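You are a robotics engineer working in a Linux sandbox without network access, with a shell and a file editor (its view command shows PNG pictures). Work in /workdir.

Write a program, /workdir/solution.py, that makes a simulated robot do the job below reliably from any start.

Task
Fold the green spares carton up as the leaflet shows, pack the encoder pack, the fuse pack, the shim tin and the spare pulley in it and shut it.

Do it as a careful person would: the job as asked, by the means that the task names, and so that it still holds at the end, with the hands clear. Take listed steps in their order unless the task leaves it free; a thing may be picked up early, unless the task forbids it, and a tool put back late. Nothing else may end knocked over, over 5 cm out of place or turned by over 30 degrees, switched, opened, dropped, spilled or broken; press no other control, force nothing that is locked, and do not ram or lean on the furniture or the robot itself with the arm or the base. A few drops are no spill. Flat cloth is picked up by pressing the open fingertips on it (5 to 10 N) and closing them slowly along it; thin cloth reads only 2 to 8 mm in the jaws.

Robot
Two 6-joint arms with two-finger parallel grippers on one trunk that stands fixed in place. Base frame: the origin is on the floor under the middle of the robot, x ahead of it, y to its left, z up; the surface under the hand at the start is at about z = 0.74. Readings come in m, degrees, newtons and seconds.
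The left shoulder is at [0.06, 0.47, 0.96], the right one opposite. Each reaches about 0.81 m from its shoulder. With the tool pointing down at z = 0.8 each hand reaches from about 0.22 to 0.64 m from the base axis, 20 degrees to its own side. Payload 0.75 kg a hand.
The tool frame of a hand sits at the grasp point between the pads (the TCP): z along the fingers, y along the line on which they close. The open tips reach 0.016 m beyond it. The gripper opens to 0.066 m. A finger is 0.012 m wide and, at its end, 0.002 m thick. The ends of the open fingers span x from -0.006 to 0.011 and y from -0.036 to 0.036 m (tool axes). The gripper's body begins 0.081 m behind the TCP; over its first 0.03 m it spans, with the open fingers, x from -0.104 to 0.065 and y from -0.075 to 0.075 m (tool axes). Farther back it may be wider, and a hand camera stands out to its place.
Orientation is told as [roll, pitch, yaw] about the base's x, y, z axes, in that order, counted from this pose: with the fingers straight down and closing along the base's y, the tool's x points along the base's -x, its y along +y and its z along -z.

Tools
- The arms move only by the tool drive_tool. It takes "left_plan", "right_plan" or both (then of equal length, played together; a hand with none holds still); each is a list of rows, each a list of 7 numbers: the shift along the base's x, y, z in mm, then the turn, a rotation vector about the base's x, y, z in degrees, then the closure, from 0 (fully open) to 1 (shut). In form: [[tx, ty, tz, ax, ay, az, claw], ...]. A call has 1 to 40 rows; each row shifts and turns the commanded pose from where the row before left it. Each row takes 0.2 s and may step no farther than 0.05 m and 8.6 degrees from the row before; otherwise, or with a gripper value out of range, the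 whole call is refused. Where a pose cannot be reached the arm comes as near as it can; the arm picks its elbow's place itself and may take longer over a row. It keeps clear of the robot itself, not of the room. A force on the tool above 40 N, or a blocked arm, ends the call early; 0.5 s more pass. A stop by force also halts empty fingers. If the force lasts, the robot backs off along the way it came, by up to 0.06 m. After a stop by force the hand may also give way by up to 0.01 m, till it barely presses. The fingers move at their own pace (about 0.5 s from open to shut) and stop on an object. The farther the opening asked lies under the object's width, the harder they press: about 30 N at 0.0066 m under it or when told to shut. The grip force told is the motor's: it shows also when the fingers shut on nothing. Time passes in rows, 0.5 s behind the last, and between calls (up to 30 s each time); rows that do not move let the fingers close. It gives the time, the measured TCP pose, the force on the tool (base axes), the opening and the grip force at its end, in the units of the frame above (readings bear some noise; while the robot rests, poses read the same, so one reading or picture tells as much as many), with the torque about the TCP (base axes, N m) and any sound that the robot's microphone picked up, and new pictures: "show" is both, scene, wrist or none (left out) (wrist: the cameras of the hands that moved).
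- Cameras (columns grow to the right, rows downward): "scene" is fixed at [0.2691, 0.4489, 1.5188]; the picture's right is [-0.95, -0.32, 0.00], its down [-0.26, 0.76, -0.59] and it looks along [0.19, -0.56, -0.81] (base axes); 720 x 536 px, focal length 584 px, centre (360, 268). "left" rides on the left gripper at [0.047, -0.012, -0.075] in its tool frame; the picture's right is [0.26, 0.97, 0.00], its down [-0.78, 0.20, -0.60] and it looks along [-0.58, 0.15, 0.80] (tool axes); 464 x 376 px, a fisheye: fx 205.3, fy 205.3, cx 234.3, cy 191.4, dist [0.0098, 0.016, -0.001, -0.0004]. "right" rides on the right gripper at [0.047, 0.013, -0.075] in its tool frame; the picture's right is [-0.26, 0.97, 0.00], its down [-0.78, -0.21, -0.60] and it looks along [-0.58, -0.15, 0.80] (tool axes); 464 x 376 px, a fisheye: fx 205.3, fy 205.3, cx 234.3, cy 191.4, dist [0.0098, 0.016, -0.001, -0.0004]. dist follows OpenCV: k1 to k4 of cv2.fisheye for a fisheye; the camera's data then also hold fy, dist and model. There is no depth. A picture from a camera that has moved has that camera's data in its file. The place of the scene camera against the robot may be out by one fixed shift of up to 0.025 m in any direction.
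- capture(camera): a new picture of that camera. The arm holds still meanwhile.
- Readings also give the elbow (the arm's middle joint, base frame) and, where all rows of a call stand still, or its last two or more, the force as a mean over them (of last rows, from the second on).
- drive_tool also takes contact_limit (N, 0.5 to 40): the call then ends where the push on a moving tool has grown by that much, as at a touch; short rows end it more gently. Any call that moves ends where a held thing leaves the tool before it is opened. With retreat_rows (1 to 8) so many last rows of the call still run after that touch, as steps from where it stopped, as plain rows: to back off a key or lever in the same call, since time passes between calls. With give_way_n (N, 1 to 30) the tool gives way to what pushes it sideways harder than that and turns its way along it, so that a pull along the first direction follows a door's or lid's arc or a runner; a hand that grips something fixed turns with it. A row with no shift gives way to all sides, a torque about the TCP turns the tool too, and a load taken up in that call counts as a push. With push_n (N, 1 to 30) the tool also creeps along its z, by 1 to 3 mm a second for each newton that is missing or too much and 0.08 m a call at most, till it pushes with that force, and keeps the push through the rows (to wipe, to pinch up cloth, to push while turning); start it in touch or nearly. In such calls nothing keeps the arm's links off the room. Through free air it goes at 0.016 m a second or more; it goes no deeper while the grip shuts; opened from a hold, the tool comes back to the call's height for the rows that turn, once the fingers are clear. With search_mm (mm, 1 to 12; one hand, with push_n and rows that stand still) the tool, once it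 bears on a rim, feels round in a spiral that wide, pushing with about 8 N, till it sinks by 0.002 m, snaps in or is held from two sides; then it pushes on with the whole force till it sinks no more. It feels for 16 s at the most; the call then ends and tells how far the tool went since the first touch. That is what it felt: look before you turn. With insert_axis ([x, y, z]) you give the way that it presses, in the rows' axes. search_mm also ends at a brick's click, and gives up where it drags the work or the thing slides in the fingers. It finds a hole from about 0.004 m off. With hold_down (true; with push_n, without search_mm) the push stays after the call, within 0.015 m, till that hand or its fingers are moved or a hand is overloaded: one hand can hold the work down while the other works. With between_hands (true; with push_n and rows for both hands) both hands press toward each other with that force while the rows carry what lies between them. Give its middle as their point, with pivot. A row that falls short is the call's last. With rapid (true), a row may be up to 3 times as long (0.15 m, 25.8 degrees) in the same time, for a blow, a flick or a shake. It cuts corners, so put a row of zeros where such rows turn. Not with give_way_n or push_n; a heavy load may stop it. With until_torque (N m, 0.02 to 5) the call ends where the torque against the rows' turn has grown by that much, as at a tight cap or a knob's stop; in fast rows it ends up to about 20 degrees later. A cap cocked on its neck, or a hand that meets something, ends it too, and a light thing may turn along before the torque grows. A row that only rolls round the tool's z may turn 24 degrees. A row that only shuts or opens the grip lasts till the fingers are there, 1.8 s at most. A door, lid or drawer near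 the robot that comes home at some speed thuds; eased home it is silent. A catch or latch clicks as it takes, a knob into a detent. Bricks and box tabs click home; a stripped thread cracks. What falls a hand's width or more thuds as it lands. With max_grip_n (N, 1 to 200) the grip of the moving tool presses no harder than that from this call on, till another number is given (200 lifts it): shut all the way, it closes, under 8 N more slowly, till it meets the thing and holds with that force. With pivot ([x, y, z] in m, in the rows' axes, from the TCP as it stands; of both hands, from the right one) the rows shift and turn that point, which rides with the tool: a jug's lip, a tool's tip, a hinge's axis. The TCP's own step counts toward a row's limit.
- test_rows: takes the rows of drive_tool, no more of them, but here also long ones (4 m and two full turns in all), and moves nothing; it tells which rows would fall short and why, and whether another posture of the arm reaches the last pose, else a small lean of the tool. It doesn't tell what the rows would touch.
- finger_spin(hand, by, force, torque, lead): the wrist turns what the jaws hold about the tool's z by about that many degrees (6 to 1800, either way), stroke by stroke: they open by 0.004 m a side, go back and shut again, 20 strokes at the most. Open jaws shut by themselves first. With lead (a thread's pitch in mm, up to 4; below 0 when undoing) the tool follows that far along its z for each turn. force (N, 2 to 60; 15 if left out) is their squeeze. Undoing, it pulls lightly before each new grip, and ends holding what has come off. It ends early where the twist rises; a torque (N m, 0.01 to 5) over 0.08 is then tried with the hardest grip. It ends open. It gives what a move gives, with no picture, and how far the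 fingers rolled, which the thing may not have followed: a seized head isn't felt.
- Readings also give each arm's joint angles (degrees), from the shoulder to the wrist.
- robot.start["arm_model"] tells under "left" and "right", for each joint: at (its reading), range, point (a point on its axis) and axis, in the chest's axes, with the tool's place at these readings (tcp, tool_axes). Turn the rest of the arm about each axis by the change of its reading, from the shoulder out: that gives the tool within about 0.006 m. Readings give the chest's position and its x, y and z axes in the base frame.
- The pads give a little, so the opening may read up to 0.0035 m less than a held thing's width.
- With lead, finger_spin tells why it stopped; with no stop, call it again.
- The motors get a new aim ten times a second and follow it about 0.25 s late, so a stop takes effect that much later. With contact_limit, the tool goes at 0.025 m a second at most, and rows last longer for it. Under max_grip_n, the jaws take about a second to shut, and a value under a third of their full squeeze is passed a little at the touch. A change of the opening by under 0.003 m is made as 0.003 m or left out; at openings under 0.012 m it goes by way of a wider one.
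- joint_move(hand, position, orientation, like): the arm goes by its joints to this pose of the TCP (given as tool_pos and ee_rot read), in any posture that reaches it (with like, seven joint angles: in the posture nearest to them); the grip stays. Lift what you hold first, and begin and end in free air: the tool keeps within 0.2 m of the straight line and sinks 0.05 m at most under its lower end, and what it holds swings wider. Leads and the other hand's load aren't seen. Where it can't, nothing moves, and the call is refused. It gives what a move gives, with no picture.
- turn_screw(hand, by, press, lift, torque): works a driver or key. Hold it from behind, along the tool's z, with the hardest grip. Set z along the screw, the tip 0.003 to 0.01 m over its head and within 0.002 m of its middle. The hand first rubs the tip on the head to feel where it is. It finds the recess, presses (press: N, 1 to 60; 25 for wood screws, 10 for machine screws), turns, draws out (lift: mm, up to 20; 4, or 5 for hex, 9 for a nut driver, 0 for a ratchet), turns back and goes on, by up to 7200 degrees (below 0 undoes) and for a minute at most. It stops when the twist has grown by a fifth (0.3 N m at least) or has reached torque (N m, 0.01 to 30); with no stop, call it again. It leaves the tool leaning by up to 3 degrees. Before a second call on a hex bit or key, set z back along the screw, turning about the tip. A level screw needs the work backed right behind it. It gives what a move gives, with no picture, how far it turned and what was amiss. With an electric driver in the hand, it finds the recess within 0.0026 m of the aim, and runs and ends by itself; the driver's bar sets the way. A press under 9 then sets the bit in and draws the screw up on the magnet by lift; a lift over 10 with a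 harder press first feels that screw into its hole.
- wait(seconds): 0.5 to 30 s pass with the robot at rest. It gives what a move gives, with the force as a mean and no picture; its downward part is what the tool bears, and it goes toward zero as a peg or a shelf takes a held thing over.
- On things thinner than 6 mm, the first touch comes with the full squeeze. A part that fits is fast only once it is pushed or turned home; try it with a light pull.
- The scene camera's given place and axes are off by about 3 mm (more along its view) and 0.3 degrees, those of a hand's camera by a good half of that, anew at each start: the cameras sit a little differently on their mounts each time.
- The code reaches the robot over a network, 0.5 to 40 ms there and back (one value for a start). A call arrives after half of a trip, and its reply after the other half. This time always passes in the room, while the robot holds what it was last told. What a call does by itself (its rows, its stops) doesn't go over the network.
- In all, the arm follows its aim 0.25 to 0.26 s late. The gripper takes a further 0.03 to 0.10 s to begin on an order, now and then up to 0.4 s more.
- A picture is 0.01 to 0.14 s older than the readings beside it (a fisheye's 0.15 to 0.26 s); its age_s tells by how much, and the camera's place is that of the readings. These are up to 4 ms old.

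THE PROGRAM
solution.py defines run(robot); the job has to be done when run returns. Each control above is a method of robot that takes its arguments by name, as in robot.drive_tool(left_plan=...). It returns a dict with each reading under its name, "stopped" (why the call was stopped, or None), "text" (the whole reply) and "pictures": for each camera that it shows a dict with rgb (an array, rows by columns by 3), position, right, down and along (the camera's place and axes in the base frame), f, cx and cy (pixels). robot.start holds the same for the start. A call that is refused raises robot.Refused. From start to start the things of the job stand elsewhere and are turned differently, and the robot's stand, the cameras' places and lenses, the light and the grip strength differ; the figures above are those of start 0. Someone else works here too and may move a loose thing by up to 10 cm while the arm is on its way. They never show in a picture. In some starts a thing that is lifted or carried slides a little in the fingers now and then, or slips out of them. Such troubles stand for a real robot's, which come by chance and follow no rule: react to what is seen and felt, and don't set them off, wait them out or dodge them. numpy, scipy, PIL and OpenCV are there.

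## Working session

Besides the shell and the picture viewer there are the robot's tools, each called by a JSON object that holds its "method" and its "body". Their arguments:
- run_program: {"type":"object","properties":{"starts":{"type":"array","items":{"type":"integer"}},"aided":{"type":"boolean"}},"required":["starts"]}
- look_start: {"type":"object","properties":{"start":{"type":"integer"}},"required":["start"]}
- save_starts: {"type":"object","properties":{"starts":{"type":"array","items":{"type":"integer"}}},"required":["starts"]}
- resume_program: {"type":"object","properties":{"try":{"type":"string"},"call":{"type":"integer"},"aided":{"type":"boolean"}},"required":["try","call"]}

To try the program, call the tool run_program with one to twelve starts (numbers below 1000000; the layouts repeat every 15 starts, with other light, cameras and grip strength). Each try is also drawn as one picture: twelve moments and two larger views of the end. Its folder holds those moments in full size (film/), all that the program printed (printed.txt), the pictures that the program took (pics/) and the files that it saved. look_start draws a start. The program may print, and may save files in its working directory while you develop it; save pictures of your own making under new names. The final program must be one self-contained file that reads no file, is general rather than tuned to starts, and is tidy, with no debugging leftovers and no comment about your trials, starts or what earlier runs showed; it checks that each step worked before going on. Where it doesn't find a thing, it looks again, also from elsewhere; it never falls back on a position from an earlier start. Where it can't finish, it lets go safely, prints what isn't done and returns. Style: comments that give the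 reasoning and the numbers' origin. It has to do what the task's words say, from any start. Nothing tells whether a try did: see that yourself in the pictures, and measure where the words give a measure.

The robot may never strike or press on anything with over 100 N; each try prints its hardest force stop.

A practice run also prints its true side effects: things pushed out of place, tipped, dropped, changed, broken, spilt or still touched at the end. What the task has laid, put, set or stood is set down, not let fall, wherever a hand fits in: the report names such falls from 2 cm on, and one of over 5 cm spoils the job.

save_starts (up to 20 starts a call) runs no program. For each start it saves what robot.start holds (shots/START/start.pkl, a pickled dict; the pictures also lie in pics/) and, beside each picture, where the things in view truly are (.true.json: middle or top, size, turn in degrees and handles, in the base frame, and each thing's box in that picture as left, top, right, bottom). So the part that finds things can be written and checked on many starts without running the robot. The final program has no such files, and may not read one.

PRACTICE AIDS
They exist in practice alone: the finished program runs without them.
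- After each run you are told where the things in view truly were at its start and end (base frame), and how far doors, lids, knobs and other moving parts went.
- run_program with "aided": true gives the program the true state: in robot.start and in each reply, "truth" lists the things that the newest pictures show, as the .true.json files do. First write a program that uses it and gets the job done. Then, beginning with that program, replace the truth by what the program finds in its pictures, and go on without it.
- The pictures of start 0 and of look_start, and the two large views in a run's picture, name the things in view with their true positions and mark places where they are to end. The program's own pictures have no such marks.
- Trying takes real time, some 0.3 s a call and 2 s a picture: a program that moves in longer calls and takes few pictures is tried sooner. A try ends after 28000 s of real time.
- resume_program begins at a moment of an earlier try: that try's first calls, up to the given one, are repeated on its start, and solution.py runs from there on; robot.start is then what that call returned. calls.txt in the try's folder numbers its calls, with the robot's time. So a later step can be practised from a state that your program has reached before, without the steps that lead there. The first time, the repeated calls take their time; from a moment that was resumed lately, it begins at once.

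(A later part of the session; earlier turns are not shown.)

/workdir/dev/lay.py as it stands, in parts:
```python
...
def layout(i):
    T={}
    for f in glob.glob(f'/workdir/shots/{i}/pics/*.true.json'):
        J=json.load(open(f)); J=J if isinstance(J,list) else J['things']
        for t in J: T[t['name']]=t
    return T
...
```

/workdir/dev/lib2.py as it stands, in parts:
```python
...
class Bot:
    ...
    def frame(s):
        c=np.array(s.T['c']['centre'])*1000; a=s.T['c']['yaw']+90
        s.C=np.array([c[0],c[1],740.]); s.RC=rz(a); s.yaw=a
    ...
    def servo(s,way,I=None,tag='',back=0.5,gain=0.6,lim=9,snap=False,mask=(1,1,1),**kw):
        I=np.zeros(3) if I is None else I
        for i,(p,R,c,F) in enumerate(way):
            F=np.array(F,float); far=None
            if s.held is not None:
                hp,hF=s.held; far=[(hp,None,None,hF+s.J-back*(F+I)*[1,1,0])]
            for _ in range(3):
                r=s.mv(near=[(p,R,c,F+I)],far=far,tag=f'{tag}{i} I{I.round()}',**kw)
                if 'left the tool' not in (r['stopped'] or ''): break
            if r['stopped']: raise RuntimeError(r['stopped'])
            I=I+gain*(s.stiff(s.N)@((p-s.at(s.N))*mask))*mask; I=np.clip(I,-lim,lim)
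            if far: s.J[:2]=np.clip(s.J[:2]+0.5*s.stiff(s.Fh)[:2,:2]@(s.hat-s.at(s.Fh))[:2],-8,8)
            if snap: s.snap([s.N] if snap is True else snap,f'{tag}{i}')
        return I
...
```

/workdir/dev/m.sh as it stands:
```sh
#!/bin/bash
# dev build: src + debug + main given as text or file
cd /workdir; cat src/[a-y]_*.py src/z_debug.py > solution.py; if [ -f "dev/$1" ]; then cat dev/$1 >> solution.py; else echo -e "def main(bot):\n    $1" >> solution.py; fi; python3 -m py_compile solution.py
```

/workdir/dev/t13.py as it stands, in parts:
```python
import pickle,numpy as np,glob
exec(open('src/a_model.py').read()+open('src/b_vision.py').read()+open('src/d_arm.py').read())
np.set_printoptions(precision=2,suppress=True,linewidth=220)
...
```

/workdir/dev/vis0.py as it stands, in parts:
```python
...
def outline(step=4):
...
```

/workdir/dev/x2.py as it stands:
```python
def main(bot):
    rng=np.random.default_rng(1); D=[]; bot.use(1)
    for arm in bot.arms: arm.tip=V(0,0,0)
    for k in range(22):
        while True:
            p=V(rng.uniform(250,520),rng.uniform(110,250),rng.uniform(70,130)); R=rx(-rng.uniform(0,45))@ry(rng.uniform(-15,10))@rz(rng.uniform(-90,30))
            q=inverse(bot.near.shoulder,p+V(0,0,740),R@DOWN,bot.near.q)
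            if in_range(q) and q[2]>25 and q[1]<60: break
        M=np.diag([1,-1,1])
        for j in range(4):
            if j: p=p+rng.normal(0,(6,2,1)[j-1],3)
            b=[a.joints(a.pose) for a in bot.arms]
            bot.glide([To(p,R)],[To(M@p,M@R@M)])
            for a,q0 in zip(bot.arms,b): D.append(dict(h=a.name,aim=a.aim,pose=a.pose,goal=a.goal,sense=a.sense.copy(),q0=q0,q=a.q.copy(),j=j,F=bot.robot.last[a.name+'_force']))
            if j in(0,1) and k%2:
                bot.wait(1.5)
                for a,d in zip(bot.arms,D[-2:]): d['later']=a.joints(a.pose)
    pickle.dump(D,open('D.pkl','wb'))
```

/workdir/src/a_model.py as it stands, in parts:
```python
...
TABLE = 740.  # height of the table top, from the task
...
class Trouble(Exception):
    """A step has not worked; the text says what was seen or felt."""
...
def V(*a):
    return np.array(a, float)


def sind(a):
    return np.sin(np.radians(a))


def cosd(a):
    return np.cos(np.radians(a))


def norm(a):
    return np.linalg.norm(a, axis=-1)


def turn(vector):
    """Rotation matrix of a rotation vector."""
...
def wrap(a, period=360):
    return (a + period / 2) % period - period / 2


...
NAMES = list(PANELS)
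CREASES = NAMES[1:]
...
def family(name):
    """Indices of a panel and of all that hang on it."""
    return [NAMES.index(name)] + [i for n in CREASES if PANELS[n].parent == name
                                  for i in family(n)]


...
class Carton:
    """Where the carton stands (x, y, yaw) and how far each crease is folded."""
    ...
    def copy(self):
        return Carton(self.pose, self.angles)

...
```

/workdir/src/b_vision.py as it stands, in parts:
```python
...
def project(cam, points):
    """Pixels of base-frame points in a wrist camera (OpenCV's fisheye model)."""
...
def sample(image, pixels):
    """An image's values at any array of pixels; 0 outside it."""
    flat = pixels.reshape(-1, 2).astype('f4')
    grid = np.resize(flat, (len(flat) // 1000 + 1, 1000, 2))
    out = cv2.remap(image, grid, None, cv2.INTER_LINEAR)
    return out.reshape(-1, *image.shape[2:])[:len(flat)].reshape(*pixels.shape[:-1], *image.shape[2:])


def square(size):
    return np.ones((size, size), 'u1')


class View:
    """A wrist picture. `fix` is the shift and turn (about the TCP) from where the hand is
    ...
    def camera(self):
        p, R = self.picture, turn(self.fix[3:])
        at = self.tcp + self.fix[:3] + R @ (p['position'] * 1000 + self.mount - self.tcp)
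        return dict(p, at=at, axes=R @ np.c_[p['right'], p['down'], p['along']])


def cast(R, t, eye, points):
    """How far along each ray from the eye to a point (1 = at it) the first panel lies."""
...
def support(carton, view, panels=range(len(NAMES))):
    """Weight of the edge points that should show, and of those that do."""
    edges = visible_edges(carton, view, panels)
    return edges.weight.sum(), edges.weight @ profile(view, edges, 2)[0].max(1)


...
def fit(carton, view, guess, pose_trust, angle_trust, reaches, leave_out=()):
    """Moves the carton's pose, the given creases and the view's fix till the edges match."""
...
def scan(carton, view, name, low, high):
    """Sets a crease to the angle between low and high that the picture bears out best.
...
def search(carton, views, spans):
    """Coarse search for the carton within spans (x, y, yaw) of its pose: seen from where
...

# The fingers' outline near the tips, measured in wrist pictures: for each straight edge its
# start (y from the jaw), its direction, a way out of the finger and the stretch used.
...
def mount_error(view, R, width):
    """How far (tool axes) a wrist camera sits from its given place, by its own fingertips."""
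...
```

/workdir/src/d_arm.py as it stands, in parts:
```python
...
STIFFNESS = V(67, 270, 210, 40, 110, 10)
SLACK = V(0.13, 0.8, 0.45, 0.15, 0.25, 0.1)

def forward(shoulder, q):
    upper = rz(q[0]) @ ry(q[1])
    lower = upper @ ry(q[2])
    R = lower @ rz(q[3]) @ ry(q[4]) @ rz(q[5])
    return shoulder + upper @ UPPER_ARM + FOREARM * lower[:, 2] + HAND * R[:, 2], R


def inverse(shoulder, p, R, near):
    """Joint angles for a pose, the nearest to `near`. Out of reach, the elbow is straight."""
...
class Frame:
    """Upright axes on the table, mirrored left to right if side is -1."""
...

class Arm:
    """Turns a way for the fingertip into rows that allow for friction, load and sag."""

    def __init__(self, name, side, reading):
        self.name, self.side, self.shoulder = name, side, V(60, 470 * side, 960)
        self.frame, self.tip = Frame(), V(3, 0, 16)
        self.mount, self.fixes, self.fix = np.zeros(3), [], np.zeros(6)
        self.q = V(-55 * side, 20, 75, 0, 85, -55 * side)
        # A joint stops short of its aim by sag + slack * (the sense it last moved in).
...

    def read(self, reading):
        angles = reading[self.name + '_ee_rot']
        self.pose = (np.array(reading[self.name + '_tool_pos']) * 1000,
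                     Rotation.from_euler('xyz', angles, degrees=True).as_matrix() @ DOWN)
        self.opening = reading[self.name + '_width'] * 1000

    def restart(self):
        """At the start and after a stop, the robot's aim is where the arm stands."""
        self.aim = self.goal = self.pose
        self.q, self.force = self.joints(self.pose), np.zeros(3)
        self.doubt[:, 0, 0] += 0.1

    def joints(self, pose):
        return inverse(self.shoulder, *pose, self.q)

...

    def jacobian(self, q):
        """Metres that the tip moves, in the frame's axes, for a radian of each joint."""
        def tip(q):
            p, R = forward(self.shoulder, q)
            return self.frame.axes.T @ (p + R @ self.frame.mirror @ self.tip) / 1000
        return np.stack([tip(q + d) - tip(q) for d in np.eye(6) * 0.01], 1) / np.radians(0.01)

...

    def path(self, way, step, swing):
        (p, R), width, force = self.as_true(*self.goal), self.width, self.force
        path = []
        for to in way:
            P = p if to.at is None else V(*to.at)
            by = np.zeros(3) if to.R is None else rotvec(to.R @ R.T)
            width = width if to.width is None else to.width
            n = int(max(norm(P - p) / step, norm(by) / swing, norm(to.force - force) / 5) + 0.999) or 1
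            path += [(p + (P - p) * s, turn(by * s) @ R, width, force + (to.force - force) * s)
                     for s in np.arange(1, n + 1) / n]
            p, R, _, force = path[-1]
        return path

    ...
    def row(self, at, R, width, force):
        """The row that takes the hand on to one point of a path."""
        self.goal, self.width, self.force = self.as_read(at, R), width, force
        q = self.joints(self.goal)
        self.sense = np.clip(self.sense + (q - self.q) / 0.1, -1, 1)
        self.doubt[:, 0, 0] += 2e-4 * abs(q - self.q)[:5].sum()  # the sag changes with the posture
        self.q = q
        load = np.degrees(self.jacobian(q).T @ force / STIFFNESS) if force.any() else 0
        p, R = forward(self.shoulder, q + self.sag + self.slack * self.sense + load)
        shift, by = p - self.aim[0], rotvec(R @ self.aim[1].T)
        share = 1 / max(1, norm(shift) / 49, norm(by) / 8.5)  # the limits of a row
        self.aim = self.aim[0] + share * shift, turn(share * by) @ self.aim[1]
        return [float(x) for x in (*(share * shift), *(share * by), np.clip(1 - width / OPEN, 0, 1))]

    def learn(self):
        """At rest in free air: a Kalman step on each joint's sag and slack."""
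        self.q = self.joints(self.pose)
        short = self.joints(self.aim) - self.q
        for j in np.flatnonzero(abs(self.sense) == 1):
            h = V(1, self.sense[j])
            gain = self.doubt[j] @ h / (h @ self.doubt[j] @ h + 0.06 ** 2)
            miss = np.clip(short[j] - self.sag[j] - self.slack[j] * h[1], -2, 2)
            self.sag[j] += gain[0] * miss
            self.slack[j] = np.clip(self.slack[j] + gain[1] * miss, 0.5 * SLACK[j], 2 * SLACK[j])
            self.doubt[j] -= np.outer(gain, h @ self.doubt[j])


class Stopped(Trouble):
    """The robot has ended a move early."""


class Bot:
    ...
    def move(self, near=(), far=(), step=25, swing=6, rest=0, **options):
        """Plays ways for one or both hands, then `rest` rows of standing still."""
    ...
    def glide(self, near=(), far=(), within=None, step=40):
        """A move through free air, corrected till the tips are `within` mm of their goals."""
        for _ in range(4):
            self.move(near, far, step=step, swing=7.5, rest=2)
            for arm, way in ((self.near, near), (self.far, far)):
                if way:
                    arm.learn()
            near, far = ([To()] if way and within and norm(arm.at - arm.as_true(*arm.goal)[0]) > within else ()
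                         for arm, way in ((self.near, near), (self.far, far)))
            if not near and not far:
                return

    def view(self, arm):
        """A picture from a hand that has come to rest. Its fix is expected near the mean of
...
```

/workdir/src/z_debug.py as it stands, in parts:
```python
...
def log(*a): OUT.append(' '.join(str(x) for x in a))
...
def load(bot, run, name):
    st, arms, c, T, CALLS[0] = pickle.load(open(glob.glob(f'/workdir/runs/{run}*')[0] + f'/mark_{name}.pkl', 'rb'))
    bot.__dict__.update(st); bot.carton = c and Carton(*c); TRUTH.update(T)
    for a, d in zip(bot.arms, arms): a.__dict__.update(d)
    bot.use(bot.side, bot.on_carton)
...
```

```bash
cd /workdir; python3 - <<'E'
s=open('src/d_arm.py').read()
s=s.replace("SLACK = V(0.13, 0.8, 0.45, 0.15, 0.25, 0.1)","SLACK = V(0.12, 0.68, 0.44, 0.11, 0.19, 0.12)")
a=s.index("class Arm:"); b=s.index("    def read(self, reading):")
s=s[:a]+'''def jacobian(shoulder, q, tip):
    """What a degree of each joint does to a point of the tool (mm, base axes) and to the
    tool's attitude (degrees, its own axes)."""
    p, R = forward(shoulder, q)
    moved = [forward(shoulder, q + d) for d in np.eye(6) * 0.01]
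    return np.stack([np.r_[P - p + (Q - R) @ tip, np.degrees((R.T @ Q)[[2, 0, 1], [1, 2, 0]])]
                     for P, Q in moved], 1) / 0.01


class Lag:
    """How far an arm stops short of its aim, learnt by a Kalman filter as it moves. Each joint
    lags by its slack (friction) in the sense it last moved in, by its sag under gravity and by
    some 0.2 degrees that hold only near a posture. The last six figures are the shift and turn
    from the aim as counted here to the robot's own, which is never told."""

    def __init__(self):
        self.sense = np.zeros(6)
        self.x = np.r_[SLACK, 0, -1.4, np.zeros(16)]
        self.P = np.diag(np.r_[0.2 * SLACK, 0.1, 0.7, 0.5, 0.1, 0.3, 0.1, [0.2] * 6, np.zeros(6)] ** 2)

    def lose_aim(self, above):
        self.x[18:] = 0, 0, above, 0, 0, 0
        self.P[18:], self.P[:, 18:] = 0, 0
        self.P[18:, 18:] = np.diag([4, 4, 6, 1, 1, 0.5]) ** 2

    def follow(self, change):
        self.sense = np.clip(self.sense + change / 0.1, -1, 1)
        keep = np.ones(24)
        keep[12:18] = np.exp(-norm(change) / 30)
        self.x *= keep
        self.P = self.P * np.outer(keep, keep) + np.diag(1 - keep ** 2) * 0.2 ** 2

    def terms(self, q):
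        forearm = sind(q[1] + q[2])
        levers = 1, (sind(q[1] + 11) + forearm) / 1.4, forearm, 1, 1, 1
        return np.c_[np.diag(self.sense), np.diag(levers), np.eye(6)]

    def aim(self, shoulder, q, load):
        p, R = forward(shoulder, q + self.terms(q) @ self.x[:18] + load)
        return p - self.x[18:21], R @ turn(-self.x[21:])

    def learn(self, shoulder, q, aim):
        aimed = inverse(shoulder, aim[0] + self.x[18:21], aim[1] @ turn(self.x[21:]), q)
        k = abs(self.sense) == 1
        miss = (aimed - q - self.terms(q) @ self.x[:18])[k].clip(-3, 3)
        H = np.c_[self.terms(q), -np.linalg.inv(jacobian(shoulder, q, np.zeros(3)))][k]
        noise = V(0.1, 0.15, 0.15, 0.3, 0.15, 0.3)[k]
        gain = self.P @ H.T @ np.linalg.inv(H @ self.P @ H.T + np.diag(noise ** 2))
        self.x += gain @ miss
        self.P -= gain @ H @ self.P


class Arm:
    """Turns a way for the fingertip into rows that allow for friction, load and sag."""

    def __init__(self, name, side, reading):
        self.name, self.side, self.shoulder = name, side, V(60, 470 * side, 960)
        self.frame, self.tip, self.lag = Frame(), V(3, 0, 16), Lag()
        self.mount, self.fixes, self.fix = np.zeros(3), [], np.zeros(6)
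        self.q = V(-55 * side, 20, 75, 0, 85, -55 * side)
        self.read(reading)
        self.width = self.opening
        self.restart(above=9)  # at the start it already hangs that far under its aim

'''+s[b:]
s=s.replace('''    def restart(self):
        """At the start and after a stop, the robot's aim is where the arm stands."""''','''    def restart(self, above=0):
        """After a stop, the robot's aim is about where the arm stands."""''').replace("        self.doubt[:, 0, 0] += 0.1\n","        self.lag.lose_aim(above)\n")
a=s.index("    def jacobian(self, q):"); b=s.index("    def path(")
s=s[:a]+'''    def levers(self):
        """Metres that the tip moves, in the frame's axes, for a radian of each joint."""
        J = jacobian(self.shoulder, self.q, self.frame.mirror @ self.tip)
        return self.frame.axes.T @ np.degrees(J[:3]) / 1000

    def spring(self):
        """The tip's stiffness in N/mm."""
        J = self.levers()
        return np.linalg.inv(J / STIFFNESS @ J.T) / 1000

'''+s[b:]
a=s.index("        self.sense = np.clip(self.sense + (q - self.q)"); b=s.index("        shift, by = p - self.aim[0]")
s=s[:a]+'''        self.lag.follow(q - self.q)
        self.q = q
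        p, R = self.lag.aim(self.shoulder, q, np.degrees(force @ self.levers() / STIFFNESS))
'''+s[b:]
a=s.index("    def learn(self):"); b=s.index("class Stopped")
s=s[:a]+'''    def learn(self):
        """To be called at rest in free air."""
        self.q = self.joints(self.pose)
        self.lag.learn(self.shoulder, self.q, self.aim)


'''+s[b:]
s=s.replace("for _ in range(4):\n            self.move(near, far, step=step","for _ in range(3):\n            self.move(near, far, step=step")
open('src/d_arm.py','w').write(s)
s=open('dev/x2.py').read().replace("sense=a.sense.copy()","sense=a.lag.sense.copy()").replace("if j in(0,1) and k%2","if False").replace("range(22)","range(12)")
s+='''    for h in('left','right'): log(h,[round(float(np.median([norm(d['pose'][0]-d['goal'][0]) for d in D if d['j']==j and d['h']==h])),1) for j in range(4)],[round(float(norm(d['pose'][0]-d['goal'][0])),1) for d in D if d['j']==0 and d['h']==h])
    for a in bot.arms: log(a.lag.x.round(2).tolist())
'''
open('dev/x2.py','w').write(s)
E
dev/m.sh x2.py
cat > dev/t14.py <<'E'
import pickle,numpy as np,glob,time,sys
exec(open('src/a_model.py').read()+open('src/b_vision.py').read())
np.set_printoptions(precision=3,suppress=True,linewidth=220)
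rows=[]
for f in sorted(glob.glob('runs/039*/log.pkl')):
    L=pickle.load(open(f,'rb')); ims=[]
    for e in (L[0],L[1],L[4],L[5],L[6],L[7]):
        v=View(e['pic'],e['tcp']); r,g,b=cv2.split(v.rgb); t=v.bright+15
        c=np.stack([(r-g)/t,(g-b)/t],-1); wood=(c[...,0]>.02)&(c[...,1]>.04)&(c[...,1]<.18)&(c[...,0]<.13); m=np.median(c[wood],0); d=c-m
        im=np.stack([128+d[...,0]*1200,128+d[...,1]*1200,v.bright/np.median(v.bright[wood])*128],-1).clip(0,255).astype('u1'); ims.append(im[:260:2,::2])
        if e is L[0] or e is L[1]: print(m,np.median(v.bright[wood]),end=' ')
    print(); rows.append(np.hstack(ims))
cv2.imwrite('/tmp/m.png',np.vstack(rows)[:,:,::-1])
E
python3 dev/t14.py
```

```text
[0.056 0.12 ] 374.90277 [0.067 0.116] 354.6482 
[0.063 0.097] 435.91614 [0.062 0.104] 438.94464 
[0.053 0.088] 253.0537 [0.049 0.089] 322.54968 
[0.047 0.088] 341.54486 [0.058 0.086] 402.75763 
[0.057 0.081] 387.89774 [0.069 0.11 ] 360.67038 
```

{"method": "run_program", "body": {"starts": [2], "aided": true}}

```text
start 2: the program ran to its end; ended at 69 s after 48 calls; force stops 0; side effects: none; picture: runs/041_start2/film.png
truly, at the start (base frame, m): green spares carton middle [0.37, -0.052, 0.741], turned -86.0 degrees; encoder pack middle [0.397, 0.135, 0.749], turned 176.0 degrees; green spares carton inside top [0.372, -0.052, 0.743], turned -86.0 degrees; fuse pack middle [0.46, -0.243, 0.749], turned -32.0 degrees; shim tin middle [0.376, -0.342, 0.749], turned 111.0 degrees; spare pulley middle [0.28, 0.263, 0.748], turned -37.0 degrees; green spares carton right side middle [0.377, -0.165, 0.741], turned to 0.0 degrees (shut 90.0, open 0.0); scrap tray middle [0.505, -0.37, 0.754], turned -90.0 degrees; roller bearing middle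 [0.455, -0.53, 0.937], turned -90.0 degrees; green spares carton right back ear middle [0.46, -0.159, 0.741], turned to 0.0 degrees (shut 90.0, open 0.0); roller spacer middle [0.455, -0.53, 0.92], turned -90.0 degrees; green wheel middle [0.455, -0.53, 0.901], turned -90.0 degrees; roller spacer middle [0.455, -0.53, 0.882], turned -90.0 degrees; green spares carton right front ear middle [0.292, -0.17, 0.741], turned to -0.0 degrees (shut 90.0, open 0.0); orange wheel middle [0.455, -0.53, 0.863], turned -90.0 degrees; green spares carton left side middle [0.362, 0.061, 0.741], turned to 0.0 degrees (shut 90.0, open 0.0)
truly, at the end (base frame, m): green spares carton middle [0.37, -0.052, 0.741], turned -86.0 degrees; encoder pack middle [0.397, 0.135, 0.749], turned 176.0 degrees; green spares carton inside top [0.372, -0.052, 0.743], turned -86.0 degrees; fuse pack middle [0.46, -0.243, 0.749], turned -32.0 degrees; shim tin middle [0.376, -0.342, 0.749], turned 111.0 degrees; spare pulley middle [0.28, 0.263, 0.748], turned -37.0 degrees; yellow tray middle [0.405, 0.27, 0.752], turned -180.0 degrees; green spares carton right side middle [0.377, -0.165, 0.741], turned to 0.0 degrees (shut 90.0, open 0.0); green spares carton right front ear middle [0.292, -0.17, 0.741], turned to -0.0 degrees (shut 90.0, open 0.0); green spares carton right back ear middle [0.46, -0.159, 0.741], turned to 0.0 degrees (shut 90.0, open 0.0); stamp middle [0.275, 0.4, 0.764], turned 90.0 degrees; green spares carton left side middle [0.362, 0.061, 0.741], turned to 0.0 degrees (shut 90.0, open 0.0); scrap tray middle [0.505, -0.37, 0.754], turned -90.0 degrees; green spares carton left back ear middle [0.445, 0.066, 0.741], turned to 0.0 degrees (shut 90.0, open 0.0); green spares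 carton front wall middle [0.287, -0.057, 0.741], turned to -0.0 degrees (shut 90.0, open 0.0); green spares carton left front ear middle [0.277, 0.056, 0.741], turned to -0.0 degrees (shut 90.0, open 0.0)
truly, parts that move: green spares carton right side turns from 90 (shut) to 0 (open) degrees: 0 at the start, 0 to 0 on the way, 0 at the end; green spares carton right back ear turns from 90 (shut) to 0 (open) degrees: 0 at the start, 0 to 0 on the way, 0 at the end; green spares carton right front ear turns from 90 (shut) to 0 (open) degrees: -0 at the start, -0 to -0 on the way, -0 at the end; green spares carton left side turns from 90 (shut) to 0 (open) degrees: 0 at the start, 0 to 0 on the way, 0 at the end; green spares carton right lid wing turns from 90 (shut) to 0 (open) degrees: 0 at the start, 0 to 0 on the way, 0 at the end; green spares carton left back ear turns from 90 (shut) to 0 (open) degrees: 0 at the start, 0 to 0 on the way, 0 at the end; green spares carton back wall turns from 90 (shut) to 0 (open) degrees: -0 at the start, -0 to -0 on the way, -0 at the end; green spares carton front wall turns from 90 (shut) to 0 (open) degrees: -0 at the start, -0 to -0 on the way, -0 at the end
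```

```bash
cd /workdir; tail -5 runs/041*/out.txt
```

```text
left [2.2, 1.4, 1.0, 1.2] [1.9, 4.6, 1.5, 1.7, 1.9, 5.1, 3.6, 3.6, 1.1, 1.5, 4.2, 2.4]
right [2.2, 1.3, 1.4, 1.5] [2.7, 1.6, 1.6, 2.3, 1.3, 2.8, 0.7, 2.8, 5.5, 1.7, 2.1, 3.6]
[0.15, 0.67, 0.46, 0.11, 0.22, 0.13, -0.01, -1.11, -0.43, -0.02, 0.02, -0.0, 0.08, -0.12, 0.08, -0.03, -0.03, 0.02, -0.11, -0.02, 7.32, 0.82, -0.7, 0.03]
[0.11, 0.62, 0.4, 0.12, 0.19, 0.11, 0.01, -1.07, -0.36, 0.05, 0.01, -0.0, -0.27, 0.02, -0.13, -0.11, 0.13, 0.11, 1.69, 0.55, 7.33, -0.44, -0.9, 0.06]
END t=69 calls=48 pics=0 real=44 cpu=1 from 14:32:41
```

View /tmp/m.png

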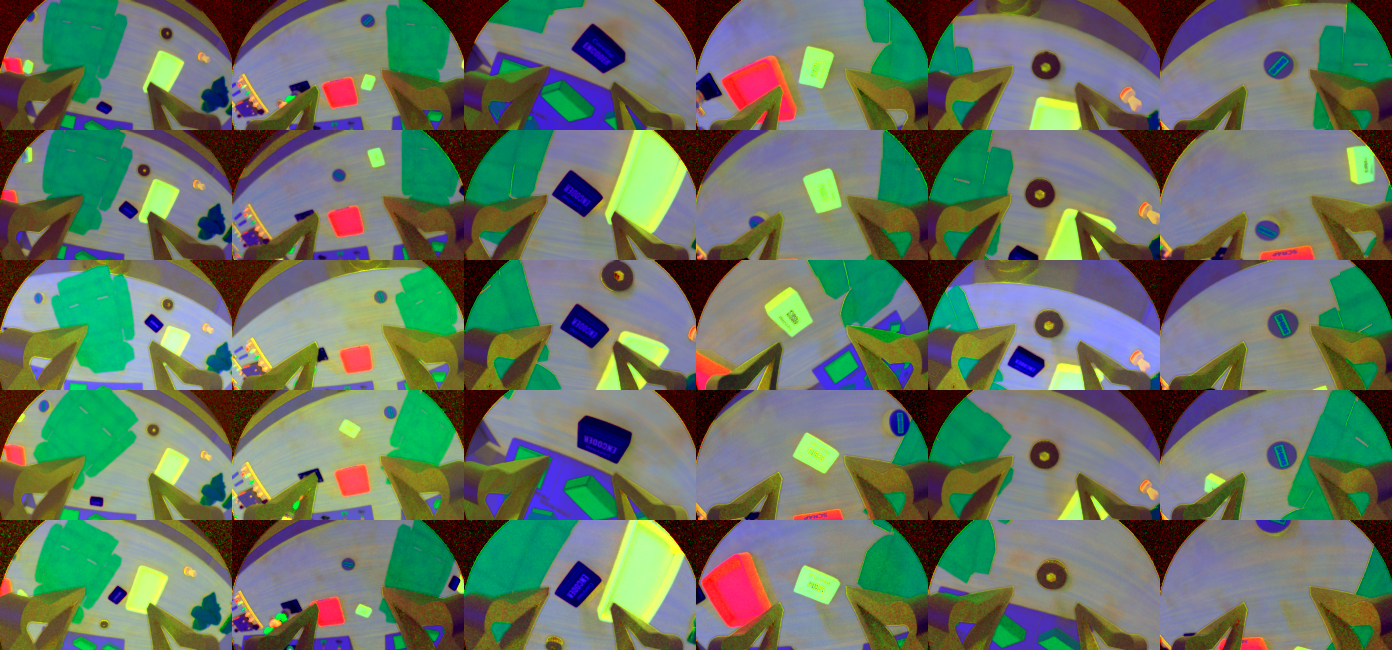

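```bash
cd /workdir; python3 - <<'E'
s=open('src/b_vision.py').read()
a=s.index("# The fingers' outline near")
s=s[:a]+'''def locate(carton, view, pose_trust, unsure=()):
    """The carton as a view shows it, starting from what is known, or None if the picture does
    not bear it out. `unsure` gives the range of each crease that may have changed."""
    found, guess = carton.copy(), carton.copy()
    view.fix = view.guess.copy()
    skipped = [i for name in unsure for i in family(name)]
    bent = {n: 2.5 for n in CREASES if abs(found.angles[n]) > 1 and NAMES.index(n) not in skipped}
    fit(found, view, guess, pose_trust, bent, (20, 14, 9, 6, 4, 3, 2), skipped)
    if unsure:
        for name in unsure:
            scan(found, view, name, *unsure[name])
            guess.angles[name] = found.angles[name]
        bent = {n: 2.5 for n in CREASES if abs(found.angles[n]) > 1}
        fit(found, view, guess, pose_trust, bent, (5, 3, 2))
    expected, seen = support(found, view)
    view.match = seen / (expected + 15)
    return found if view.match > 0.55 else None


'''+s[a:]
open('src/b_vision.py','w').write(s)
E
cat > src/c_items.py <<'E'

# ---------------------------------------------------------------- seeing the spares

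# Length, width and height, measured in the pictures; what is as long as wide is round.
ITEMS = {'encoder pack': (54, 38, 18), 'fuse pack': (50, 34, 18),
         'shim tin': (40, 40, 18), 'spare pulley': (39, 39, 17)}

# The part of the table that the arms work on, as a map with a cell every CELL mm.
CELL = 1.5
MAP = np.moveaxis(np.mgrid[200:710:CELL, -460:460:CELL], 0, -1)


def cell(xy):
    k = np.round((np.asarray(xy)[..., :2] - MAP[0, 0]) / CELL).astype(int).clip(0, np.array(MAP.shape[:2]) - 1)
    return k[..., 0], k[..., 1]


def disc(diameter):
    return cv2.getStructuringElement(cv2.MORPH_ELLIPSE, (int(diameter / CELL) | 1,) * 2)


def colours(view):
    """Masks of each item's colour, of what is 'flat' (table or card) and of what is 'seen' (not
    behind an arm). Colours are taken against the table's, which takes out the camera's cast."""
    r, g, b = cv2.split(view.rgb)
    red, yellow = (r - g) / (view.bright + 15), (g - b) / (view.bright + 15)
    wood = (red > 0.02) & (red < 0.13) & (yellow > 0.04) & (yellow < 0.18)
    wood &= view.bright > 0.5 * np.percentile(view.bright, 80)
    if wood.sum() < 500:
        raise Trouble('the table is not in view')
    red, yellow = red - np.median(red[wood]), yellow - np.median(yellow[wood])
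    light = view.bright / np.median(view.bright[wood])
    card = (red < -0.12) & (yellow > -0.11) & (view.green > 0.5)
    dark = (light < 0.5) & (abs(red + 0.04) < 0.06) & (yellow > -0.16) & (yellow < -0.02) | (light < 0.15)
    _, parts, sizes, _ = cv2.connectedComponentsWithStats(cv2.morphologyEx(dark.astype('u1'), cv2.MORPH_OPEN, square(3)))
    arms = (parts > 0) & (sizes[parts, cv2.CC_STAT_AREA] > 12000)  # they join the dark rim
    seen = cv2.dilate(arms.astype('u1'), square(5)) == 0
    return {'encoder pack': (yellow < -0.16) & (red < -0.08),
            'fuse pack': (yellow > 0.09) & (abs(red) < 0.07),
            'shim tin': seen & (light > 0.45) & (yellow < -0.04) & (yellow > -0.15) & (red < -0.02) & ~card,
            'spare pulley': seen & dark,
            'flat': card | (abs(red) < 0.04) & (abs(yellow) < 0.05) & ~dark,
            'seen': seen}


def from_above(view, mask, z):
    """A mask laid on the map, as if all that it shows lay at height z over the table."""
    pixels = project(view.camera(), np.dstack([MAP, np.full(MAP.shape[:2], TABLE + z)]))
    return (sample(mask.astype('f4'), pixels) > 0.5).astype('u1')


def match_outline(outline, size, eye, top):
    """Place and yaw of the block or drum whose outline, thrown from the eye on the plane of its
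    top, is most like a convex outline; and how far they still differ (mm)."""
    length, width, height = size
    angles = np.arange(0, 360, 10)
    ways = np.c_[cosd(angles), sind(angles)]
    reach = (outline @ ways.T).max(0)
    shrink = (eye[2] - top) / (eye[2] - top + height)  # the foot is farther from the eye
    A, fits = np.c_[ways, np.ones(len(ways))], []
    for yaw in np.arange(0, 180, 2) if length > width else [0]:
        half = ((length * abs(cosd(angles - yaw)) + width * abs(sind(angles - yaw))) / 2
                if length > width else width / 2)
        x = np.r_[outline.mean(0), 0]
        for _ in range(3):
            rim = ways @ x[:2] + half
            miss = reach - x[2] - np.maximum(rim, shrink * rim + (1 - shrink) * ways @ eye[:2])
            x = x + np.linalg.lstsq(A, miss, rcond=None)[0]
        fits.append((np.hypot(miss.std(), x[2] / 2), x[0], x[1], yaw))
    misfit, *pose = min(fits)
    return V(*pose), misfit


def find_item(view, masks, name, near=None, within=np.inf, floor=0):
    """x, y and yaw of an item, or None. Of the patches of its colour the best shaped counts."""
    size = ITEMS[name]
    patch = from_above(view, masks[name], floor + size[2])
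    patch = cv2.morphologyEx(patch, cv2.MORPH_OPEN, square(2))
    patch = cv2.morphologyEx(patch, cv2.MORPH_CLOSE, disc(16 if name == 'shim tin' else 7))  # over the print
    best = (3., None)
    for contour in cv2.findContours(patch, cv2.RETR_EXTERNAL, cv2.CHAIN_APPROX_SIMPLE)[0]:
        hull = cv2.convexHull(contour)
        area = cv2.contourArea(hull)
        if 0.5 < area * CELL ** 2 / (size[0] * size[1]) < 2.2 and cv2.contourArea(contour) > 0.75 * area:
            pose, misfit = match_outline(MAP[hull[:, 0, 1], hull[:, 0, 0]], size, view.camera()['at'],
                                         TABLE + floor + size[2])
            if misfit < best[0] and (near is None or norm(pose[:2] - near[:2]) < within):
                best = misfit, pose
    view.misfit = best[0]
    return best[1]

E
cat > dev/t15.py <<'E'
import pickle,numpy as np,glob,time,sys
sys.path.insert(0,'dev'); from lay import layout
exec(open('src/a_model.py').read()+open('src/b_vision.py').read()+open('src/c_items.py').read())
np.set_printoptions(precision=1,suppress=True,linewidth=220); ims=[]
for f in sorted(glob.glob('runs/039*/log.pkl')):
    L=pickle.load(open(f,'rb')); n=int(f.split('start')[1].split('/')[0]); T=layout(n%15); t=T['green spares carton']; ct=V(t['centre'][0]*1000,t['centre'][1]*1000,t['yaw']+90)
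    t0=time.time(); mt={}; vs=[]
    for e in L[:2]:
        v=View(e['pic'],e['tcp']); mt[e['cam']]=mount_error(v,e['R'],e['width']); v.mount=e['R']@mt[e['cam']]; vs.append(v)
    c=Carton((380,30,0)); search(c,vs,(132,192,60)); print(n,'search',c.pose-ct,round(time.time()-t0,1),end=' '); fx={}
    for v,e,tr in zip(vs,L,((30,30,10),(2,2,1))):
        c=locate(c,v,tr); print(c.pose-ct,v.fix,round(v.match,2),end=' '); fx[e['cam']]=v.fix
    print(round(time.time()-t0,1))
    for i,e in enumerate(L):
        v=View(e['pic'],e['tcp'],e['R']@mt[e['cam']],fx[e['cam']]); m=colours(v); s=''
        for x in e['truth']: T[x['name']]=x
        for k in ITEMS:
            p=find_item(v,m,k)
            if p is not None: d=p-V(*np.array(T[k]['centre'][:2])*1000,T[k]['yaw']); d[2]=wrap(d[2],180)*('pack' in k); s+=f" {k[:3]}({d[0]:.0f},{d[1]:.0f},{d[2]:.0f}){v.misfit:.1f}"
        print(f'|{i}'+s,end=' ')
        if i<2:
            fl=from_above(v,m['flat']&m['seen'],0); se=from_above(v,m['seen'],0); F,S=(fl,se) if i==0 else (F|fl,S|se)
    print(); ims.append((F*128+S*100).astype('u1')[::-1,::-1])
cv2.imwrite('/tmp/m.png',cv2.resize(np.vstack([np.hstack(ims[:3]),np.hstack(ims[3:]+[0*ims[0]])]),None,fx=.7,fy=.7))
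E
python3 dev/t15.py
```

```text
1 search [ 0. 11.  1.] 1.5 [ 2.5 -1.9  1. ] [-0.1  0.4  0.4 -1.2 -1.1 -0. ] 0.93 [ 2.4 -0.9  0.6] [ 0.8 -5.7  0.2 -0.8  0.2  1.7] 0.86 1.6
|0 enc(3,5,1)2.9 fus(12,-5,1)1.9 spa(0,2,0)1.3 |1 fus(5,1,-1)1.2 shi(4,0,0)0.8 |2 enc(2,2,1)2.0 |3 enc(5,8,-1)2.3 fus(9,0,1)2.6 |4 enc(1,3,1)1.5 |5 fus(3,-1,1)0.8 |6 spa(3,4,0)0.6 |7 fus(2,-1,-5)1.7 shi(1,-1,0)1.4 
11 search [  5. -14.   0.] 1.6 [ -1.1 -10.    0.3] [ 0.2 -0.1 -0.4  0.9  1.1  0.1] 0.94 [-0.9 -7.5  0.6] [ -1.5 -15.3   1.8  -3.7   0.3  -0.3] 0.81 1.8
|0 enc(-2,-5,2)1.8 spa(-2,-7,-0)0.6 |1 fus(2,-8,1)1.0 shi(4,-9,-0)0.9 |2 enc(3,-3,2)2.8 |3 |4 enc(2,-2,2)1.0 |5 fus(-3,-4,-1)0.6 |6 enc(2,-1,2)2.0 spa(1,-4,-0)0.6 |7 fus(-0,-7,1)2.2 shi(7,-11,-0)2.3 
12 search [ 8. 19.  3.] 1.5 [9.4 2.3 4.3] [-0.   0.5  3.7 -1.8  0.4  0. ] 0.91 [9.1 3.  3.3] [ 2.2 -4.4  1.8 -2.1 -3.6  3. ] 0.73 1.6
|0 enc(-5,3,7)1.8 spa(-7,-2,-0)1.4 |1 shi(20,1,-0)1.4 |2 fus(23,-12,4)1.4 |3 fus(21,4,0)2.2 |4 enc(3,4,5)1.1 spa(-1,-1,-0)0.7 |5 fus(13,1,2)0.7 |6 enc(7,8,7)1.4 spa(3,3,-0)0.7 |7 fus(41,17,0)2.8 shi(8,2,-0)1.3 
4 search [ 2. -1. -2.] 1.5 [-6.7 -7.8 -2.4] [ 0.2  0.2  1.3 -0.2  1.1  0.2] 0.93 [-5.6 -6.  -1.3] [ -6.6 -11.1   2.5  -0.3   2.2   0. ] 0.61 1.6
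|0 enc(-1,-16,-1)2.8 shi(-11,-11,-0)2.6 spa(3,-1,0)1.0 |1 fus(-9,-6,-1)1.1 shi(-7,-1,-0)1.3 |2 enc(1,-4,-3)1.8 |3 |4 enc(4,2,-3)0.6 |5 fus(-6,-5,-1)0.6 shi(-5,7,-0)2.7 |6 spa(1,-0,0)0.5 |7 shi(-6,-4,-0)1.2 
5 search [  8. -10.   0.] 1.6 [ -1.8 -10.5   0.6] [0.3 0.  0.4 0.7 1.7 0.2] 0.92 [-1.5 -8.4  0.3] [ -2.  -12.7  -1.2  -2.5  -0.4   3.1] 0.84 1.8
|0 enc(-1,-7,0)1.9 spa(-2,-7,0)2.4 |1 enc(1,-5,0)2.2 fus(-1,-8,0)1.4 shi(-2,-8,-0)1.0 |2 spa(2,-4,0)1.3 |3 fus(1,-6,0)1.0 |4 enc(1,-3,0)1.2 spa(3,-3,0)1.2 |5 fus(-1,-8,0)0.7 |6 spa(3,-1,0)0.6 |7 fus(3,-10,0)1.0 
```

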